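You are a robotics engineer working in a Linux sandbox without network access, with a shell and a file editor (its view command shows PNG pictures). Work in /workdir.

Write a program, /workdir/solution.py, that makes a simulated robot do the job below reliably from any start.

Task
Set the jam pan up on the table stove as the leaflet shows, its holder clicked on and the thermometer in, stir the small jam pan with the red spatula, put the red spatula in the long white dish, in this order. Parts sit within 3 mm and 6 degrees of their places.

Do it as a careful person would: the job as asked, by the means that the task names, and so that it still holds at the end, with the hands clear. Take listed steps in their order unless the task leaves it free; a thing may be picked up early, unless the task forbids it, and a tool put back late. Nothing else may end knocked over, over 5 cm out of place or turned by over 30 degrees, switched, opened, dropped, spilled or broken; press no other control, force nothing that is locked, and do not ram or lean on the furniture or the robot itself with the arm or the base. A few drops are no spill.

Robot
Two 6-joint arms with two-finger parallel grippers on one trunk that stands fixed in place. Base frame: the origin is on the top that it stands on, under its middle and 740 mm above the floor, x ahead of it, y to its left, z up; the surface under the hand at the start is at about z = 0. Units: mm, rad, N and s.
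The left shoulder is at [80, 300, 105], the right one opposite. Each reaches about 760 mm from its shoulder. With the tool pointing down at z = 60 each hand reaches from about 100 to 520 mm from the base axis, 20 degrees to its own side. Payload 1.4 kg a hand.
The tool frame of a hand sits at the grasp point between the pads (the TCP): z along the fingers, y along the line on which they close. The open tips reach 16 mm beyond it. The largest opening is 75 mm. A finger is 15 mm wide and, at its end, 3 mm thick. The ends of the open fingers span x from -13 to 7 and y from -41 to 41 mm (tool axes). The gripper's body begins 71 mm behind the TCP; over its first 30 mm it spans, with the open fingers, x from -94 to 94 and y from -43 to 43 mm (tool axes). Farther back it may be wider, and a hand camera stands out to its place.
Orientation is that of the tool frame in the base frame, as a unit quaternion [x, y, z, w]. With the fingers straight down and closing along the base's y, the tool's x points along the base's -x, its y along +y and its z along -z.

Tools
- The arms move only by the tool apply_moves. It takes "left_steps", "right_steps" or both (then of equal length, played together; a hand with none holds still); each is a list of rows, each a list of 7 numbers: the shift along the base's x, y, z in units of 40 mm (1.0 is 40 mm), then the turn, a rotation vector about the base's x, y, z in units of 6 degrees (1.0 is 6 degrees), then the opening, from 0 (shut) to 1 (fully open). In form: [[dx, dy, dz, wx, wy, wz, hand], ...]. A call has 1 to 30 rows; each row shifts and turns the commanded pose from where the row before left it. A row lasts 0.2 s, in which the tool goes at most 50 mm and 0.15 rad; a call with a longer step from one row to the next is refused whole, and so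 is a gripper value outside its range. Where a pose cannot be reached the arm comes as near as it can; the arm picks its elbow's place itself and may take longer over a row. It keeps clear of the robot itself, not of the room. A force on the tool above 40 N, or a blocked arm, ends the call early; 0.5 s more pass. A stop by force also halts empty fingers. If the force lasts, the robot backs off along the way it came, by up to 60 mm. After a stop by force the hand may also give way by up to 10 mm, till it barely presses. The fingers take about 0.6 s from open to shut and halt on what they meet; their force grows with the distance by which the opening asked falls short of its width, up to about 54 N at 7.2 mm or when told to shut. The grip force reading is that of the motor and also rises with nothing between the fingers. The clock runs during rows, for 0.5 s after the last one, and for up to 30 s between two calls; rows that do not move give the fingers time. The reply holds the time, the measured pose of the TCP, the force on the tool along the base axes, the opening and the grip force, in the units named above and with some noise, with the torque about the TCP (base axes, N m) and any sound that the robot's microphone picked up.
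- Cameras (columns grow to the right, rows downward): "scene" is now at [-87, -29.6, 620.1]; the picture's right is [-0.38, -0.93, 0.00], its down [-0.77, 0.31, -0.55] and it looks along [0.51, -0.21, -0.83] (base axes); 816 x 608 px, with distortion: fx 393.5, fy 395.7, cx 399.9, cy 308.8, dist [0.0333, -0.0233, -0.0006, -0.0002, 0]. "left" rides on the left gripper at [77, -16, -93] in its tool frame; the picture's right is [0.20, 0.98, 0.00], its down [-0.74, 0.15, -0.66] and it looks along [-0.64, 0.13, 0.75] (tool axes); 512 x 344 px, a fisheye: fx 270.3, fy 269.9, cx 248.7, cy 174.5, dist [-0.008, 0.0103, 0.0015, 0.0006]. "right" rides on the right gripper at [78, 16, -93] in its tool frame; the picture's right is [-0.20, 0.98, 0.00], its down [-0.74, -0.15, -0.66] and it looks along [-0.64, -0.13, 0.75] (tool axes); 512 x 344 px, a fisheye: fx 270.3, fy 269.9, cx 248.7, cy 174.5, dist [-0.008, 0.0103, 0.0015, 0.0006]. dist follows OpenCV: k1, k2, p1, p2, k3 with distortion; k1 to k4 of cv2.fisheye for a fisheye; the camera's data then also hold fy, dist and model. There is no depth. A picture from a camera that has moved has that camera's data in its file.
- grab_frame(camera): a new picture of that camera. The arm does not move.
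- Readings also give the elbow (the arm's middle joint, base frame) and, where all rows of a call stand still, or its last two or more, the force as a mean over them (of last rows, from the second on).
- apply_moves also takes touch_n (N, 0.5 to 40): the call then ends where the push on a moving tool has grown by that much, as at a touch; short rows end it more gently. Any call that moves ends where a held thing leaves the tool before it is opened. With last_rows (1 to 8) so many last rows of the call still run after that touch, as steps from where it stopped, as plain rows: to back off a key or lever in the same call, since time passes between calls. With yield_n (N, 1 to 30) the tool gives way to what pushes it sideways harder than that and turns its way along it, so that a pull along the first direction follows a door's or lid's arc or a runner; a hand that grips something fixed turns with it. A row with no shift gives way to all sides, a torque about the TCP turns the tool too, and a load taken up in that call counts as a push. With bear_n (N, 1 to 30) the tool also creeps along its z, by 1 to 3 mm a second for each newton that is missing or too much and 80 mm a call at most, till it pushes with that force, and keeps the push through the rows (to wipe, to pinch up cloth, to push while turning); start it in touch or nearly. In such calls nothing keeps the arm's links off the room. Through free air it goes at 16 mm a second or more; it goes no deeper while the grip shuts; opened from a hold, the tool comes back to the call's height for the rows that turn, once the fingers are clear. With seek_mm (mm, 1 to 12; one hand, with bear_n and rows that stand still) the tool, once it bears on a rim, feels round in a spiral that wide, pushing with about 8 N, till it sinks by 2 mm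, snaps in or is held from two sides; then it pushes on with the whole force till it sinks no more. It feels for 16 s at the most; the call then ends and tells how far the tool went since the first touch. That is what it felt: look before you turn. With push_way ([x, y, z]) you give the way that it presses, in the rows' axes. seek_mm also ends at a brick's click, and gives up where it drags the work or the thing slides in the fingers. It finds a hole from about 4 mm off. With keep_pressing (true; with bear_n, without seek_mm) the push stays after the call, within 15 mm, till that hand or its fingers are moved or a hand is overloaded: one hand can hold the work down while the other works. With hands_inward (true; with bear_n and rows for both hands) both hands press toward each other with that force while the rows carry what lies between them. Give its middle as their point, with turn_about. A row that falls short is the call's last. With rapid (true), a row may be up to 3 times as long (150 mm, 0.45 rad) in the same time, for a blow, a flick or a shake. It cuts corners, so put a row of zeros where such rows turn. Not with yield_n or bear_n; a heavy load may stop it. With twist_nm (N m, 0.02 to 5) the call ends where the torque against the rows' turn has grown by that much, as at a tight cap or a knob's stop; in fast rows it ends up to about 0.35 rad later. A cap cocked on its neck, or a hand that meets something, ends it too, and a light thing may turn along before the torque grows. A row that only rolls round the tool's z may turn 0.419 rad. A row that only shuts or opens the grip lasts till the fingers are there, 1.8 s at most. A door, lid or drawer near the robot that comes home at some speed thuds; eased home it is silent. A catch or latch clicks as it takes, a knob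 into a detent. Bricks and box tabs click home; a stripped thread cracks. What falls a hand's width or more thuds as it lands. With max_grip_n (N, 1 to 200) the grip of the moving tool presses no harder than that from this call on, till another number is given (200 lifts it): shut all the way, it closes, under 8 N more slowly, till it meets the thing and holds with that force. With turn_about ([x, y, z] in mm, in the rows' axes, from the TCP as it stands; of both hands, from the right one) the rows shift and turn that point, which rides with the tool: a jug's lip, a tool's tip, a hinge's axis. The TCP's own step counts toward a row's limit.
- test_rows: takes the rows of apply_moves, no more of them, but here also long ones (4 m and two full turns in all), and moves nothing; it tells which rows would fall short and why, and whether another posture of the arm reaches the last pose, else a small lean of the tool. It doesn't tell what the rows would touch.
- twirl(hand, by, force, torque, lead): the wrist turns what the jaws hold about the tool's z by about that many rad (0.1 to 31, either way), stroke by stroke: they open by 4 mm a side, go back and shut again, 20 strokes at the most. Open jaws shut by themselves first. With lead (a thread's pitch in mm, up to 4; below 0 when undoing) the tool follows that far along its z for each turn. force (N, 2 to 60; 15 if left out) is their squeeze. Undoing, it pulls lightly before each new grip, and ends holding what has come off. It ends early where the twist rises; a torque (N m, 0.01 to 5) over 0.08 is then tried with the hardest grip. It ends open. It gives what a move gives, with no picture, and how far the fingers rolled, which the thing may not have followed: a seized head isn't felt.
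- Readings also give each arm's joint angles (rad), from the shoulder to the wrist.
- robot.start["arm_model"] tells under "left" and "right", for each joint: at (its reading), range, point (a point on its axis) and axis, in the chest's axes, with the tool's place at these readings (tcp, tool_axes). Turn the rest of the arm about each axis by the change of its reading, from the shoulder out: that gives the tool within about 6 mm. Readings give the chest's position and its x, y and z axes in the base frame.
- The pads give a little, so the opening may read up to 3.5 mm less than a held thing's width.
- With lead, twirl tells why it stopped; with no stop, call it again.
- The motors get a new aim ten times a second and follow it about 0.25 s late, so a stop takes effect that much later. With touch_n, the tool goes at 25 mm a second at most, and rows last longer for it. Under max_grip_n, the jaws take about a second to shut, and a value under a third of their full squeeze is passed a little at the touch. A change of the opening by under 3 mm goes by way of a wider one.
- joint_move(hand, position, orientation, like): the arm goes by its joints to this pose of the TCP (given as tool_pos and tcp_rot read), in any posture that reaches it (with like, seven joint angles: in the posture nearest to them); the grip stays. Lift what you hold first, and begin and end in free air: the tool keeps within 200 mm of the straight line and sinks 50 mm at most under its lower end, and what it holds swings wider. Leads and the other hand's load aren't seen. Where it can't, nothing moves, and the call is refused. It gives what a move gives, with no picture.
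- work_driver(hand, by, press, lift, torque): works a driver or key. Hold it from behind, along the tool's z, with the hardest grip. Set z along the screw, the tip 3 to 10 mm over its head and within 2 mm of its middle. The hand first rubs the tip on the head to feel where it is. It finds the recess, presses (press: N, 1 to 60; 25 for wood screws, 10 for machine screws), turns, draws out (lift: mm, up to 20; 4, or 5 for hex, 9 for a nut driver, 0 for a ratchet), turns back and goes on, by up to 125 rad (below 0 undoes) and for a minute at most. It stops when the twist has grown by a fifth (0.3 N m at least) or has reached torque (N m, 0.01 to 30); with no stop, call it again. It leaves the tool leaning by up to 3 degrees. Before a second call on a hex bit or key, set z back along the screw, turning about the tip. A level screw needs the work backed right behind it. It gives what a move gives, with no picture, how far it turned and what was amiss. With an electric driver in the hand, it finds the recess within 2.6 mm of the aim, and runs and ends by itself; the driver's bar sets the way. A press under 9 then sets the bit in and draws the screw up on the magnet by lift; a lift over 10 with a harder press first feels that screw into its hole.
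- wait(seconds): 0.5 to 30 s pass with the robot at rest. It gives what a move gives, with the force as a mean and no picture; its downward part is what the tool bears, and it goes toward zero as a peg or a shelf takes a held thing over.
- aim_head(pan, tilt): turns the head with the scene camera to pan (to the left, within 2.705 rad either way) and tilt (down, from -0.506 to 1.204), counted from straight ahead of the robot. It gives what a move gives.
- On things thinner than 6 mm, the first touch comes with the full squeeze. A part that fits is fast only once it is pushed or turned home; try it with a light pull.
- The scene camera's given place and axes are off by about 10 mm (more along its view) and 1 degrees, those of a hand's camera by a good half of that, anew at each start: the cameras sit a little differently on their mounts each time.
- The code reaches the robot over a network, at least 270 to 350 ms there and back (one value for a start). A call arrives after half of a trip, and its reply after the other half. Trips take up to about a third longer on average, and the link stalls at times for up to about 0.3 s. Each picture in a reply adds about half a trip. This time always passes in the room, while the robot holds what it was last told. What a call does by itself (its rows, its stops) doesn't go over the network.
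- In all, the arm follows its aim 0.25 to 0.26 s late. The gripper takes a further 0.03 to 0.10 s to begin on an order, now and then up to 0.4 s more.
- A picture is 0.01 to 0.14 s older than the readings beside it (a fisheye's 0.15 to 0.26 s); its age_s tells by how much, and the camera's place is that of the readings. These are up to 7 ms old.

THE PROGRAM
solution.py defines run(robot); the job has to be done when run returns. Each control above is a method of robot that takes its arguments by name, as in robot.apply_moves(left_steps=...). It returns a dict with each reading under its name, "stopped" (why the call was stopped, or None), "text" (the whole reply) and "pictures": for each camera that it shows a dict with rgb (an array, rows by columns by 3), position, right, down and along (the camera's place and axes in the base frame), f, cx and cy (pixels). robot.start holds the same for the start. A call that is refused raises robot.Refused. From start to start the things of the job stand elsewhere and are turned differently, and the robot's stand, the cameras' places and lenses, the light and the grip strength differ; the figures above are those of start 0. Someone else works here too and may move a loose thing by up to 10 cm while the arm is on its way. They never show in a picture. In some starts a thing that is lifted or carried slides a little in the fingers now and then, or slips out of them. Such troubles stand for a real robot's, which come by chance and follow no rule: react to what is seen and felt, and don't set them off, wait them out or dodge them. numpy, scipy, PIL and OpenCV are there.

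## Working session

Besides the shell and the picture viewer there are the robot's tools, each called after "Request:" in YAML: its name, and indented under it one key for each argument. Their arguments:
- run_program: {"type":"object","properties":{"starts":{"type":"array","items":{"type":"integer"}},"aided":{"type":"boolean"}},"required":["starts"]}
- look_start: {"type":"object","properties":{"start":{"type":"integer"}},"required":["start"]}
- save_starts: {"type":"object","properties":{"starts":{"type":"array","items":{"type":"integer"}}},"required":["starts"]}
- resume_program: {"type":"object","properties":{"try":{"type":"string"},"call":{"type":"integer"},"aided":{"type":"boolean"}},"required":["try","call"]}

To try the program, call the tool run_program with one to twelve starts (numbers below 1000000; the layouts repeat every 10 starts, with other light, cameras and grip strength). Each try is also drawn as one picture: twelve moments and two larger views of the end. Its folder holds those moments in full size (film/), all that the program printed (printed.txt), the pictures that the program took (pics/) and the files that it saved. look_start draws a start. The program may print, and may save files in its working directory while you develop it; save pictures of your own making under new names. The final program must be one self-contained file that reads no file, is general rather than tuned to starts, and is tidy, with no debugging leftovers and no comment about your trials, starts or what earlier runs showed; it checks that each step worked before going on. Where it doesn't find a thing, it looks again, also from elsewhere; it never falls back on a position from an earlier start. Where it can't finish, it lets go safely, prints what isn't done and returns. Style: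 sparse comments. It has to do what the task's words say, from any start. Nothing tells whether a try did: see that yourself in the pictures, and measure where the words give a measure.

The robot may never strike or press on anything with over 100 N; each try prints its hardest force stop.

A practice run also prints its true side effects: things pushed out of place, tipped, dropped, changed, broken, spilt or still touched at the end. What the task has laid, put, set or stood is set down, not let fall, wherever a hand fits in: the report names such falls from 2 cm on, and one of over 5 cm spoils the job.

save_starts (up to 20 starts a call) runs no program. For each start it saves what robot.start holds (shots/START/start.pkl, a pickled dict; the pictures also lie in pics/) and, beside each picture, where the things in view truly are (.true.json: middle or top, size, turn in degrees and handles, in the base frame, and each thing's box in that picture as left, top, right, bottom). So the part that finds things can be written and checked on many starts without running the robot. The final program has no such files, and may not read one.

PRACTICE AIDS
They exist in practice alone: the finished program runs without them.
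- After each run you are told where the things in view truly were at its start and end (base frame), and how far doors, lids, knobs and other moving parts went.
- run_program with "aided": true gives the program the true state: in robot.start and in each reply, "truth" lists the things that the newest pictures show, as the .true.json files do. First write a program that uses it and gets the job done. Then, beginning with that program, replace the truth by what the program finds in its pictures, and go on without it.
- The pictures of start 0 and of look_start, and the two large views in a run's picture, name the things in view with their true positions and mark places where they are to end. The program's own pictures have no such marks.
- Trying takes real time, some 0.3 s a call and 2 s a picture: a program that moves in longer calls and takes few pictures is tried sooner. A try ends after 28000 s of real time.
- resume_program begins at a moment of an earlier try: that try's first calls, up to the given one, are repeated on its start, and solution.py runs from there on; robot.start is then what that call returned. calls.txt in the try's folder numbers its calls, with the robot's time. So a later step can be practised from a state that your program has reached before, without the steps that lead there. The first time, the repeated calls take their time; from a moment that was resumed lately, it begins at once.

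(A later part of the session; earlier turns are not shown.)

Request:
run_program:
  starts: [220,221,222,223,224,225,226,227,228,229]
  aided: false

```text
start 220: the program ran to its end; ended at 884 s after 447 calls; force stops 0; side effects: none; picture: runs/044_start220/film.png
truly, at the start (base frame, mm): table stove middle [329.0, -255.0, 36.0], turned 99.0 degrees; brass burner crown middle [354.0, -507.0, 18.0], turned -18.0 degrees; small burner lid middle [449.0, -503.0, 20.0], turned -178.0 degrees; pan support middle [218.0, 33.0, 32.0], turned -51.0 degrees; small jam pan middle [471.0, 72.0, 48.0], turned -91.0 degrees; sugar thermometer middle [368.0, -687.0, 28.0], turned -88.0 degrees; thermometer holder middle [246.0, -511.0, 40.0], turned -88.0 degrees; red spatula middle [358.0, -602.0, 28.0], turned -88.0 degrees; stove dish top [595.0, -630.0, 4.0], turned -90.0 degrees; blue t-shirt middle [354.0, 310.0, 32.0], its own corners (two of the hem, then the upper outer ends) [[350.0, 389.0, 1.0], [358.0, 317.0, 1.0], [256.0, 261.0, 1.0], [431.0, 365.0, 1.0]], the middle of its top edge [332.0, 226.0, 5.0], 20% lying open; tool board middle [367.0, -587.0, 20.0], turned -88.0 degrees; green jar cloth middle [628.0, 315.0, 15.0], its own corners [[594.0, 358.0, 3.0], [609.0, 224.0, 35.0], [683.0, 219.0, 10.0], [699.0, 363.0, 1.0]], 39% lying open; pan board middle [379.0, 49.0, 5.0], turned -91.0 degrees; checked tea towel middle [330.0, -828.0, 26.0], its own corners [[342.0, -760.0, 1.0], [235.0, -794.0, 1.0], [270.0, -888.0, 1.0], [355.0, -780.0, 38.0]], 21% lying open
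truly, at the end (base frame, mm): table stove middle [329.0, -255.0, 36.0], turned 99.0 degrees; pan support middle [322.0, -256.0, 78.0], turned -81.0 degrees; small jam pan middle [319.0, -255.0, 130.0], turned 99.0 degrees; sugar thermometer middle [261.0, -265.0, 199.0], turned -81.0 degrees; thermometer holder middle [255.0, -265.0, 167.0], turned 99.0 degrees; red spatula middle [596.0, -625.0, 9.0], turned 180.0 degrees; stove dish top [595.0, -630.0, 4.0], turned -90.0 degrees; blue t-shirt middle [354.0, 310.0, 32.0], its own corners (two of the hem, then the upper outer ends) [[350.0, 389.0, 1.0], [358.0, 317.0, 1.0], [256.0, 261.0, 1.0], [431.0, 365.0, 1.0]], the middle of its top edge [332.0, 226.0, 5.0], 20% lying open; green jar cloth middle [628.0, 315.0, 15.0], its own corners [[594.0, 358.0, 3.0], [609.0, 224.0, 35.0], [683.0, 219.0, 10.0], [699.0, 363.0, 1.0]], 39% lying open; pan board middle [379.0, 49.0, 5.0], turned -91.0 degrees; tool board middle [367.0, -587.0, 20.0], turned -88.0 degrees
Done: the stove is set up, the jam is stirred and the spatula lies in the dish.

start 221: the program ran to its end; ended at 835 s after 476 calls; force stops 0; side effects: none; picture: runs/044_start221/film.png
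truly, at the start (base frame, mm): table stove middle [273.0, 44.0, 36.0], turned 166.0 degrees; brass burner crown middle [347.0, -210.0, 18.0], turned -17.0 degrees; small burner lid middle [442.0, -206.0, 20.0], turned -177.0 degrees; pan support middle [257.0, 362.0, 32.0], turned 128.0 degrees; small jam pan middle [481.0, 385.0, 48.0], turned -90.0 degrees; sugar thermometer middle [362.0, -390.0, 28.0], turned -87.0 degrees; thermometer holder middle [239.0, -215.0, 40.0], turned -87.0 degrees; red spatula middle [351.0, -305.0, 28.0], turned -87.0 degrees; stove dish top [595.0, -330.0, 4.0], turned -90.0 degrees; tool board middle [360.0, -290.0, 20.0], turned -87.0 degrees; pan board middle [390.0, 360.0, 5.0], turned -90.0 degrees; long white dish middle [595.0, -330.0, 8.0], turned -90.0 degrees; checked tea towel middle [330.0, -528.0, 26.0], its own corners [[342.0, -460.0, 1.0], [235.0, -494.0, 1.0], [270.0, -588.0, 1.0], [355.0, -480.0, 38.0]], 21% lying open; blue t-shirt middle [354.0, 610.0, 32.0], its own corners (two of the hem, then the upper outer ends) [[350.0, 689.0, 1.0], [358.0, 617.0, 1.0], [256.0, 561.0, 1.0], [431.0, 665.0, 1.0]], the middle of its top edge [332.0, 526.0, 5.0], 20% lying open; table stove leaflet middle [670.0, 45.0, 133.0], turned -90.0 degrees; green jar cloth middle [628.0, 615.0, 15.0], its own corners [[594.0, 658.0, 3.0], [609.0, 524.0, 35.0], [683.0, 519.0, 10.0], [699.0, 663.0, 1.0]], 39% lying open
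truly, at the end (base frame, mm): table stove middle [273.0, 44.0, 36.0], turned 166.0 degrees; pan support middle [274.0, 38.0, 78.0], turned 76.0 degrees; small jam pan middle [273.0, 35.0, 130.0], turned 166.0 degrees; sugar thermometer middle [259.0, -22.0, 199.0], turned -15.0 degrees; thermometer holder middle [257.0, -28.0, 167.0], turned 167.0 degrees; red spatula middle [597.0, -329.0, 9.0], turned 0.0 degrees; stove dish top [595.0, -330.0, 4.0], turned -90.0 degrees; pan board middle [390.0, 360.0, 5.0], turned -90.0 degrees; blue t-shirt middle [354.0, 610.0, 32.0], its own corners (two of the hem, then the upper outer ends) [[350.0, 689.0, 1.0], [358.0, 617.0, 1.0], [256.0, 561.0, 1.0], [431.0, 665.0, 1.0]], the middle of its top edge [332.0, 526.0, 5.0], 20% lying open; tool board middle [360.0, -290.0, 20.0], turned -87.0 degrees; green jar cloth middle [628.0, 615.0, 15.0], its own corners [[594.0, 658.0, 3.0], [609.0, 524.0, 35.0], [683.0, 519.0, 10.0], [699.0, 663.0, 1.0]], 39% lying open
Done: the stove is set up, the jam is stirred and the spatula lies in the dish.

start 222: the program ran to its end; ended at 711 s after 361 calls; force stops 0; side effects: none; picture: runs/044_start222/film.png
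truly, at the start (base frame, mm): table stove middle [310.0, -268.0, 36.0], turned 170.0 degrees; brass burner crown middle [361.0, -506.0, 18.0], turned -19.0 degrees; small burner lid middle [456.0, -505.0, 20.0], turned -179.0 degrees; pan support middle [229.0, 80.0, 32.0], turned -77.0 degrees; small jam pan middle [455.0, 82.0, 48.0], turned -92.0 degrees; sugar thermometer middle [371.0, -686.0, 28.0], turned -89.0 degrees; thermometer holder middle [253.0, -508.0, 40.0], turned -89.0 degrees; red spatula middle [363.0, -601.0, 28.0], turned -89.0 degrees; stove dish top [595.0, -630.0, 4.0], turned -90.0 degrees; blue t-shirt middle [354.0, 310.0, 32.0], its own corners (two of the hem, then the upper outer ends) [[350.0, 389.0, 1.0], [358.0, 317.0, 1.0], [256.0, 261.0, 1.0], [431.0, 365.0, 1.0]], the middle of its top edge [332.0, 226.0, 5.0], 20% lying open; green jar cloth middle [628.0, 315.0, 15.0], its own corners [[594.0, 358.0, 3.0], [609.0, 224.0, 35.0], [683.0, 219.0, 10.0], [699.0, 363.0, 1.0]], 39% lying open; pan board middle [363.0, 59.0, 5.0], turned -92.0 degrees; table stove leaflet middle [670.0, -255.0, 133.0], turned -90.0 degrees; tool board middle [372.0, -586.0, 20.0], turned -89.0 degrees; long white dish middle [595.0, -630.0, 8.0], turned -90.0 degrees
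truly, at the end (base frame, mm): table stove middle [310.0, -268.0, 36.0], turned 170.0 degrees; pan support middle [309.0, -273.0, 78.0], turned -100.0 degrees; small jam pan middle [308.0, -276.0, 130.0], turned 170.0 degrees; sugar thermometer middle [300.0, -333.0, 199.0], turned -10.0 degrees; thermometer holder middle [298.0, -339.0, 167.0], turned 170.0 degrees; red spatula middle [600.0, -629.0, 9.0], turned -180.0 degrees; stove dish top [595.0, -630.0, 4.0], turned -90.0 degrees; pan board middle [363.0, 59.0, 5.0], turned -92.0 degrees; blue t-shirt middle [354.0, 310.0, 32.0], its own corners (two of the hem, then the upper outer ends) [[350.0, 389.0, 1.0], [358.0, 317.0, 1.0], [256.0, 261.0, 1.0], [431.0, 365.0, 1.0]], the middle of its top edge [332.0, 226.0, 5.0], 20% lying open; table stove leaflet middle [670.0, -255.0, 133.0], turned -90.0 degrees; green jar cloth middle [628.0, 315.0, 15.0], its own corners [[594.0, 358.0, 3.0], [609.0, 224.0, 35.0], [683.0, 219.0, 10.0], [699.0, 363.0, 1.0]], 39% lying open
Done: the stove is set up, the jam is stirred and the spatula lies in the dish.

start 223: the program ran to its end; ended at 627 s after 337 calls; force stops 0; side effects: none; picture: runs/044_start223/film.png
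truly, at the start (base frame, mm): table stove middle [254.0, 44.0, 36.0], turned 174.0 degrees; brass burner crown middle [355.0, -200.0, 18.0], turned -20.0 degrees; small burner lid middle [450.0, -201.0, 20.0], turned 180.0 degrees; pan support middle [300.0, 322.0, 32.0], turned -91.0 degrees; small jam pan middle [476.0, 386.0, 48.0], turned -91.0 degrees; sugar thermometer middle [362.0, -380.0, 28.0], turned -90.0 degrees; thermometer holder middle [247.0, -200.0, 40.0], turned -90.0 degrees; red spatula middle [354.0, -295.0, 28.0], turned -90.0 degrees; stove dish top [595.0, -330.0, 4.0], turned -90.0 degrees; tool board middle [364.0, -280.0, 20.0], turned -90.0 degrees; pan board middle [385.0, 363.0, 5.0], turned -91.0 degrees; long white dish middle [595.0, -330.0, 8.0], turned -90.0 degrees; checked tea towel middle [330.0, -528.0, 26.0], its own corners [[342.0, -460.0, 1.0], [235.0, -494.0, 1.0], [270.0, -588.0, 1.0], [355.0, -480.0, 38.0]], 21% lying open; blue t-shirt middle [354.0, 610.0, 32.0], its own corners (two of the hem, then the upper outer ends) [[350.0, 689.0, 1.0], [358.0, 617.0, 1.0], [256.0, 561.0, 1.0], [431.0, 665.0, 1.0]], the middle of its top edge [332.0, 526.0, 5.0], 20% lying open; table stove leaflet middle [670.0, 45.0, 133.0], turned -90.0 degrees; green jar cloth middle [628.0, 615.0, 15.0], its own corners [[594.0, 658.0, 3.0], [609.0, 524.0, 35.0], [683.0, 519.0, 10.0], [699.0, 663.0, 1.0]], 39% lying open
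truly, at the end (base frame, mm): table stove middle [254.0, 44.0, 36.0], turned 174.0 degrees; pan support middle [253.0, 39.0, 78.0], turned -96.0 degrees; small jam pan middle [252.0, 34.0, 130.0], turned 173.0 degrees; sugar thermometer middle [246.0, -23.0, 199.0], turned -8.0 degrees; thermometer holder middle [244.0, -30.0, 167.0], turned 173.0 degrees; red spatula middle [598.0, -328.0, 9.0], turned -1.0 degrees; stove dish top [595.0, -330.0, 4.0], turned -90.0 degrees; tool board middle [364.0, -280.0, 20.0], turned -90.0 degrees; pan board middle [385.0, 363.0, 5.0], turned -91.0 degrees; checked tea towel middle [330.0, -528.0, 26.0], its own corners [[342.0, -460.0, 1.0], [235.0, -494.0, 1.0], [270.0, -588.0, 1.0], [355.0, -480.0, 38.0]], 21% lying open; blue t-shirt middle [354.0, 610.0, 32.0], its own corners (two of the hem, then the upper outer ends) [[350.0, 689.0, 1.0], [358.0, 617.0, 1.0], [256.0, 561.0, 1.0], [431.0, 665.0, 1.0]], the middle of its top edge [332.0, 526.0, 5.0], 20% lying open
Done: the stove is set up, the jam is stirred and the spatula lies in the dish.

start 224: the program ran to its end; ended at 681 s after 361 calls; force stops 0; side effects: none; picture: runs/044_start224/film.png
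truly, at the start (base frame, mm): table stove middle [383.0, -242.0, 36.0], turned -75.0 degrees; brass burner crown middle [363.0, -504.0, 18.0], turned -19.0 degrees; small burner lid middle [458.0, -503.0, 20.0], turned -179.0 degrees; pan support middle [253.0, 75.0, 32.0], turned 9.0 degrees; small jam pan middle [481.0, 85.0, 48.0], turned -90.0 degrees; sugar thermometer middle [372.0, -684.0, 28.0], turned -89.0 degrees; thermometer holder middle [255.0, -505.0, 40.0], turned -89.0 degrees; red spatula middle [364.0, -599.0, 28.0], turned -89.0 degrees; stove dish top [595.0, -630.0, 4.0], turned -90.0 degrees; blue t-shirt middle [353.0, 310.0, 32.0], its own corners (two of the hem, then the upper outer ends) [[350.0, 389.0, 1.0], [358.0, 317.0, 1.0], [256.0, 261.0, 1.0], [431.0, 365.0, 1.0]], the middle of its top edge [332.0, 226.0, 5.0], 20% lying open; tool board middle [374.0, -584.0, 20.0], turned -89.0 degrees; green jar cloth middle [628.0, 315.0, 15.0], its own corners [[594.0, 358.0, 3.0], [609.0, 224.0, 35.0], [683.0, 219.0, 10.0], [699.0, 363.0, 1.0]], 39% lying open; pan board middle [390.0, 60.0, 5.0], turned -90.0 degrees; checked tea towel middle [330.0, -828.0, 26.0], its own corners [[342.0, -760.0, 1.0], [235.0, -794.0, 1.0], [270.0, -888.0, 1.0], [355.0, -780.0, 38.0]], 21% lying open
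truly, at the end (base frame, mm): table stove middle [383.0, -242.0, 36.0], turned -75.0 degrees; pan support middle [388.0, -242.0, 78.0], turned -75.0 degrees; small jam pan middle [392.0, -241.0, 130.0], turned -77.0 degrees; sugar thermometer middle [449.0, -228.0, 199.0], turned -77.0 degrees; thermometer holder middle [454.0, -226.0, 167.0], turned -77.0 degrees; red spatula middle [596.0, -630.0, 9.0], turned 1.0 degrees; stove dish top [595.0, -630.0, 4.0], turned -90.0 degrees; pan board middle [390.0, 60.0, 5.0], turned -90.0 degrees; tool board middle [374.0, -584.0, 20.0], turned -89.0 degrees; blue t-shirt middle [354.0, 310.0, 32.0], its own corners (two of the hem, then the upper outer ends) [[350.0, 389.0, 1.0], [358.0, 317.0, 1.0], [256.0, 261.0, 1.0], [431.0, 365.0, 1.0]], the middle of its top edge [332.0, 226.0, 5.0], 20% lying open; table stove leaflet middle [670.0, -255.0, 133.0], turned -90.0 degrees; long white dish middle [595.0, -630.0, 8.0], turned -90.0 degrees
Done: the stove is set up, the jam is stirred and the spatula lies in the dish.

start 225: the program ran to its end; ended at 704 s after 372 calls; force stops 0; side effects: none; picture: runs/044_start225/film.png
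truly, at the start (base frame, mm): table stove middle [274.0, 56.0, 36.0], turned 92.0 degrees; brass burner crown middle [346.0, -202.0, 18.0], turned -18.0 degrees; small burner lid middle [441.0, -198.0, 20.0], turned -178.0 degrees; pan support middle [301.0, 314.0, 32.0], turned -92.0 degrees; small jam pan middle [478.0, 377.0, 48.0], turned -92.0 degrees; sugar thermometer middle [360.0, -381.0, 28.0], turned -88.0 degrees; thermometer holder middle [238.0, -206.0, 40.0], turned -88.0 degrees; red spatula middle [349.0, -297.0, 28.0], turned -88.0 degrees; stove dish top [595.0, -330.0, 4.0], turned -90.0 degrees; tool board middle [359.0, -281.0, 20.0], turned -88.0 degrees; pan board middle [386.0, 354.0, 5.0], turned -92.0 degrees; long white dish middle [595.0, -330.0, 8.0], turned -90.0 degrees; checked tea towel middle [330.0, -528.0, 26.0], its own corners [[342.0, -460.0, 1.0], [235.0, -494.0, 1.0], [270.0, -588.0, 1.0], [355.0, -480.0, 38.0]], 21% lying open; blue t-shirt middle [354.0, 610.0, 32.0], its own corners (two of the hem, then the upper outer ends) [[350.0, 689.0, 1.0], [358.0, 617.0, 1.0], [256.0, 561.0, 1.0], [431.0, 665.0, 1.0]], the middle of its top edge [332.0, 526.0, 5.0], 20% lying open; table stove leaflet middle [670.0, 45.0, 133.0], turned -90.0 degrees; green jar cloth middle [628.0, 615.0, 15.0], its own corners [[594.0, 658.0, 3.0], [609.0, 524.0, 35.0], [683.0, 519.0, 10.0], [699.0, 663.0, 1.0]], 39% lying open
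truly, at the end (base frame, mm): table stove middle [274.0, 56.0, 36.0], turned 92.0 degrees; pan support middle [268.0, 58.0, 78.0], turned -88.0 degrees; small jam pan middle [264.0, 57.0, 130.0], turned 93.0 degrees; sugar thermometer middle [206.0, 55.0, 199.0], turned -88.0 degrees; thermometer holder middle [199.0, 54.0, 167.0], turned 92.0 degrees; red spatula middle [597.0, -329.0, 9.0], turned 0.0 degrees; stove dish top [595.0, -330.0, 4.0], turned -90.0 degrees; gift board middle [455.0, 230.0, 765.0], turned 0.0 degrees; tool board middle [359.0, -281.0, 20.0], turned -88.0 degrees
Done: the stove is set up, the jam is stirred and the spatula lies in the dish.

start 226: the program ran to its end; ended at 687 s after 345 calls; force stops 0; side effects: none; picture: runs/044_start226/film.png
truly, at the start (base frame, mm): table stove middle [385.0, -279.0, 36.0], turned -81.0 degrees; brass burner crown middle [357.0, -496.0, 18.0], turned -22.0 degrees; small burner lid middle [452.0, -499.0, 20.0], turned 178.0 degrees; pan support middle [249.0, 91.0, 32.0], turned 14.0 degrees; small jam pan middle [481.0, 85.0, 48.0], turned -90.0 degrees; sugar thermometer middle [358.0, -676.0, 28.0], turned -92.0 degrees; thermometer holder middle [249.0, -493.0, 40.0], turned -92.0 degrees; red spatula middle [354.0, -591.0, 28.0], turned -92.0 degrees; stove dish top [595.0, -630.0, 4.0], turned -90.0 degrees; blue t-shirt middle [353.0, 310.0, 32.0], its own corners (two of the hem, then the upper outer ends) [[350.0, 389.0, 1.0], [358.0, 317.0, 1.0], [256.0, 261.0, 1.0], [431.0, 365.0, 1.0]], the middle of its top edge [332.0, 226.0, 5.0], 20% lying open; tool board middle [364.0, -576.0, 20.0], turned -92.0 degrees; green jar cloth middle [628.0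, 315.0, 15.0], its own corners [[594.0, 358.0, 3.0], [609.0, 224.0, 35.0], [683.0, 219.0, 10.0], [699.0, 363.0, 1.0]], 39% lying open; pan board middle [390.0, 60.0, 5.0], turned -90.0 degrees; checked tea towel middle [330.0, -828.0, 26.0], its own corners [[342.0, -760.0, 1.0], [235.0, -794.0, 1.0], [270.0, -888.0, 1.0], [355.0, -780.0, 38.0]], 21% lying open
truly, at the end (base frame, mm): table stove middle [385.0, -279.0, 36.0], turned -81.0 degrees; pan support middle [392.0, -277.0, 78.0], turned -81.0 degrees; small jam pan middle [395.0, -279.0, 130.0], turned -81.0 degrees; sugar thermometer middle [453.0, -269.0, 199.0], turned -83.0 degrees; thermometer holder middle [459.0, -268.0, 167.0], turned -81.0 degrees; red spatula middle [597.0, -630.0, 9.0], turned -1.0 degrees; stove dish top [595.0, -630.0, 4.0], turned -90.0 degrees; pan board middle [390.0, 60.0, 5.0], turned -90.0 degrees; blue t-shirt middle [354.0, 310.0, 32.0], its own corners (two of the hem, then the upper outer ends) [[350.0, 389.0, 1.0], [358.0, 317.0, 1.0], [256.0, 261.0, 1.0], [431.0, 365.0, 1.0]], the middle of its top edge [332.0, 226.0, 5.0], 20% lying open
Done: the stove is set up, the jam is stirred and the spatula lies in the dish.

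start 227: the program ran to its end; ended at 828 s after 447 calls; force stops 0; side effects: none; picture: runs/044_start227/film.png
truly, at the start (base frame, mm): table stove middle [408.0, -271.0, 36.0], turned 99.0 degrees; brass burner crown middle [350.0, -506.0, 18.0], turned -25.0 degrees; small burner lid middle [445.0, -515.0, 20.0], turned 175.0 degrees; pan support middle [219.0, 59.0, 32.0], turned -104.0 degrees; small jam pan middle [489.0, 52.0, 48.0], turned 176.0 degrees; sugar thermometer middle [341.0, -686.0, 28.0], turned -95.0 degrees; thermometer holder middle [243.0, -496.0, 40.0], turned -95.0 degrees; red spatula middle [342.0, -601.0, 28.0], turned -95.0 degrees; stove dish top [595.0, -630.0, 4.0], turned -90.0 degrees; blue t-shirt middle [354.0, 310.0, 32.0], its own corners (two of the hem, then the upper outer ends) [[350.0, 389.0, 1.0], [358.0, 317.0, 1.0], [256.0, 261.0, 1.0], [431.0, 365.0, 1.0]], the middle of its top edge [332.0, 226.0, 5.0], 20% lying open; tool board middle [353.0, -587.0, 20.0], turned -95.0 degrees; green jar cloth middle [628.0, 315.0, 15.0], its own corners [[594.0, 358.0, 3.0], [609.0, 224.0, 35.0], [683.0, 219.0, 10.0], [699.0, 363.0, 1.0]], 39% lying open; pan board middle [368.0, 58.0, 5.0], turned -92.0 degrees; checked tea towel middle [330.0, -828.0, 26.0], its own corners [[342.0, -760.0, 1.0], [235.0, -794.0, 1.0], [270.0, -888.0, 1.0], [355.0, -780.0, 38.0]], 21% lying open
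truly, at the end (base frame, mm): table stove middle [408.0, -271.0, 36.0], turned 99.0 degrees; pan support middle [402.0, -271.0, 78.0], turned -171.0 degrees; small jam pan middle [399.0, -271.0, 130.0], turned 99.0 degrees; sugar thermometer middle [342.0, -281.0, 199.0], turned -80.0 degrees; thermometer holder middle [335.0, -281.0, 167.0], turned 99.0 degrees; red spatula middle [597.0, -630.0, 9.0], turned 1.0 degrees; stove dish top [595.0, -630.0, 4.0], turned -90.0 degrees; pan board middle [368.0, 57.0, 5.0], turned -92.0 degrees; blue t-shirt middle [354.0, 310.0, 32.0], its own corners (two of the hem, then the upper outer ends) [[350.0, 389.0, 1.0], [358.0, 317.0, 1.0], [256.0, 261.0, 1.0], [431.0, 365.0, 1.0]], the middle of its top edge [332.0, 226.0, 5.0], 20% lying open; green jar cloth middle [628.0, 315.0, 15.0], its own corners [[594.0, 358.0, 3.0], [609.0, 224.0, 35.0], [683.0, 219.0, 10.0], [699.0, 363.0, 1.0]], 39% lying open
Done: the stove is set up, the jam is stirred and the spatula lies in the dish.

start 228: the program ran to its end; ended at 798 s after 403 calls; force stops 0; side effects: none; picture: runs/044_start228/film.png
truly, at the start (base frame, mm): table stove middle [305.0, -264.0, 36.0], turned 15.0 degrees; brass burner crown middle [365.0, -495.0, 18.0], turned -20.0 degrees; small burner lid middle [460.0, -495.0, 20.0], turned 180.0 degrees; pan support middle [244.0, 44.0, 32.0], turned -110.0 degrees; small jam pan middle [454.0, 80.0, 48.0], turned -91.0 degrees; sugar thermometer middle [373.0, -675.0, 28.0], turned -90.0 degrees; thermometer holder middle [257.0, -495.0, 40.0], turned -90.0 degrees; red spatula middle [365.0, -590.0, 28.0], turned -90.0 degrees; stove dish top [595.0, -630.0, 4.0], turned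 -90.0 degrees; blue t-shirt middle [354.0, 310.0, 32.0], its own corners (two of the hem, then the upper outer ends) [[350.0, 389.0, 1.0], [358.0, 317.0, 1.0], [256.0, 261.0, 1.0], [431.0, 365.0, 1.0]], the middle of its top edge [332.0, 226.0, 5.0], 20% lying open; tool board middle [375.0, -575.0, 20.0], turned -90.0 degrees; green jar cloth middle [628.0, 315.0, 15.0], its own corners [[594.0, 358.0, 3.0], [609.0, 224.0, 35.0], [683.0, 219.0, 10.0], [699.0, 363.0, 1.0]], 39% lying open; pan board middle [363.0, 57.0, 5.0], turned -91.0 degrees; checked tea towel middle [330.0, -828.0, 26.0], its own corners [[342.0, -760.0, 1.0], [235.0, -794.0, 1.0], [270.0, -888.0, 1.0], [355.0, -780.0, 38.0]], 21% lying open
truly, at the end (base frame, mm): table stove middle [305.0, -264.0, 36.0], turned 15.0 degrees; pan support middle [302.0, -258.0, 78.0], turned -165.0 degrees; small jam pan middle [301.0, -256.0, 130.0], turned 14.0 degrees; sugar thermometer middle [286.0, -200.0, 199.0], turned 14.0 degrees; thermometer holder middle [285.0, -193.0, 167.0], turned 14.0 degrees; red spatula middle [599.0, -627.0, 9.0], turned -2.0 degrees; stove dish top [595.0, -630.0, 4.0], turned -90.0 degrees; pan board middle [363.0, 57.0, 5.0], turned -91.0 degrees; tool board middle [375.0, -575.0, 20.0], turned -90.0 degrees; blue t-shirt middle [354.0, 310.0, 32.0], its own corners (two of the hem, then the upper outer ends) [[350.0, 389.0, 1.0], [358.0, 317.0, 1.0], [256.0, 261.0, 1.0], [431.0, 365.0, 1.0]], the middle of its top edge [332.0, 226.0, 5.0], 20% lying open; table stove leaflet middle [667.0, -240.0, 133.0], turned -92.0 degrees
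Done: the stove is set up, the jam is stirred and the spatula lies in the dish.

start 229: the program ran to its end; ended at 849 s after 455 calls; force stops 0; side effects: none; picture: runs/044_start229/film.png
truly, at the start (base frame, mm): table stove middle [376.0, -256.0, 36.0], turned -97.0 degrees; brass burner crown middle [365.0, -495.0, 18.0], turned -20.0 degrees; small burner lid middle [460.0, -495.0, 20.0], turned 180.0 degrees; pan support middle [241.0, 77.0, 32.0], turned -157.0 degrees; small jam pan middle [468.0, 75.0, 48.0], turned -91.0 degrees; sugar thermometer middle [373.0, -675.0, 28.0], turned -90.0 degrees; thermometer holder middle [257.0, -495.0, 40.0], turned -90.0 degrees; red spatula middle [365.0, -590.0, 28.0], turned -90.0 degrees; stove dish top [595.0, -630.0, 4.0], turned -90.0 degrees; blue t-shirt middle [353.0, 310.0, 32.0], its own corners (two of the hem, then the upper outer ends) [[350.0, 389.0, 1.0], [358.0, 317.0, 1.0], [256.0, 261.0, 1.0], [431.0, 365.0, 1.0]], the middle of its top edge [332.0, 226.0, 5.0], 20% lying open; green jar cloth middle [628.0, 315.0, 15.0], its own corners [[594.0, 358.0, 3.0], [609.0, 224.0, 35.0], [683.0, 219.0, 10.0], [699.0, 363.0, 1.0]], 39% lying open; pan board middle [376.0, 51.0, 5.0], turned -91.0 degrees; table stove leaflet middle [670.0, -227.0, 133.0], turned -89.0 degrees; tool board middle [375.0, -575.0, 20.0], turned -90.0 degrees; long white dish middle [595.0, -630.0, 8.0], turned -90.0 degrees
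truly, at the end (base frame, mm): table stove middle [376.0, -256.0, 36.0], turned -97.0 degrees; pan support middle [383.0, -257.0, 78.0], turned 173.0 degrees; small jam pan middle [385.0, -259.0, 130.0], turned -97.0 degrees; sugar thermometer middle [444.0, -265.0, 199.0], turned 81.0 degrees; thermometer holder middle [450.0, -267.0, 167.0], turned -98.0 degrees; red spatula middle [598.0, -629.0, 9.0], turned -1.0 degrees; stove dish top [595.0, -630.0, 4.0], turned -90.0 degrees; pan board middle [376.0, 51.0, 5.0], turned -91.0 degrees; blue t-shirt middle [354.0, 310.0, 32.0], its own corners (two of the hem, then the upper outer ends) [[350.0, 389.0, 1.0], [358.0, 317.0, 1.0], [256.0, 261.0, 1.0], [431.0, 365.0, 1.0]], the middle of its top edge [332.0, 226.0, 5.0], 20% lying open; green jar cloth middle [628.0, 315.0, 15.0], its own corners [[594.0, 358.0, 3.0], [609.0, 224.0, 35.0], [683.0, 219.0, 10.0], [699.0, 363.0, 1.0]], 39% lying open; table stove leaflet middle [670.0, -227.0, 133.0], turned -89.0 degrees
Done: the stove is set up, the jam is stirred and the spatula lies in the dish.
```

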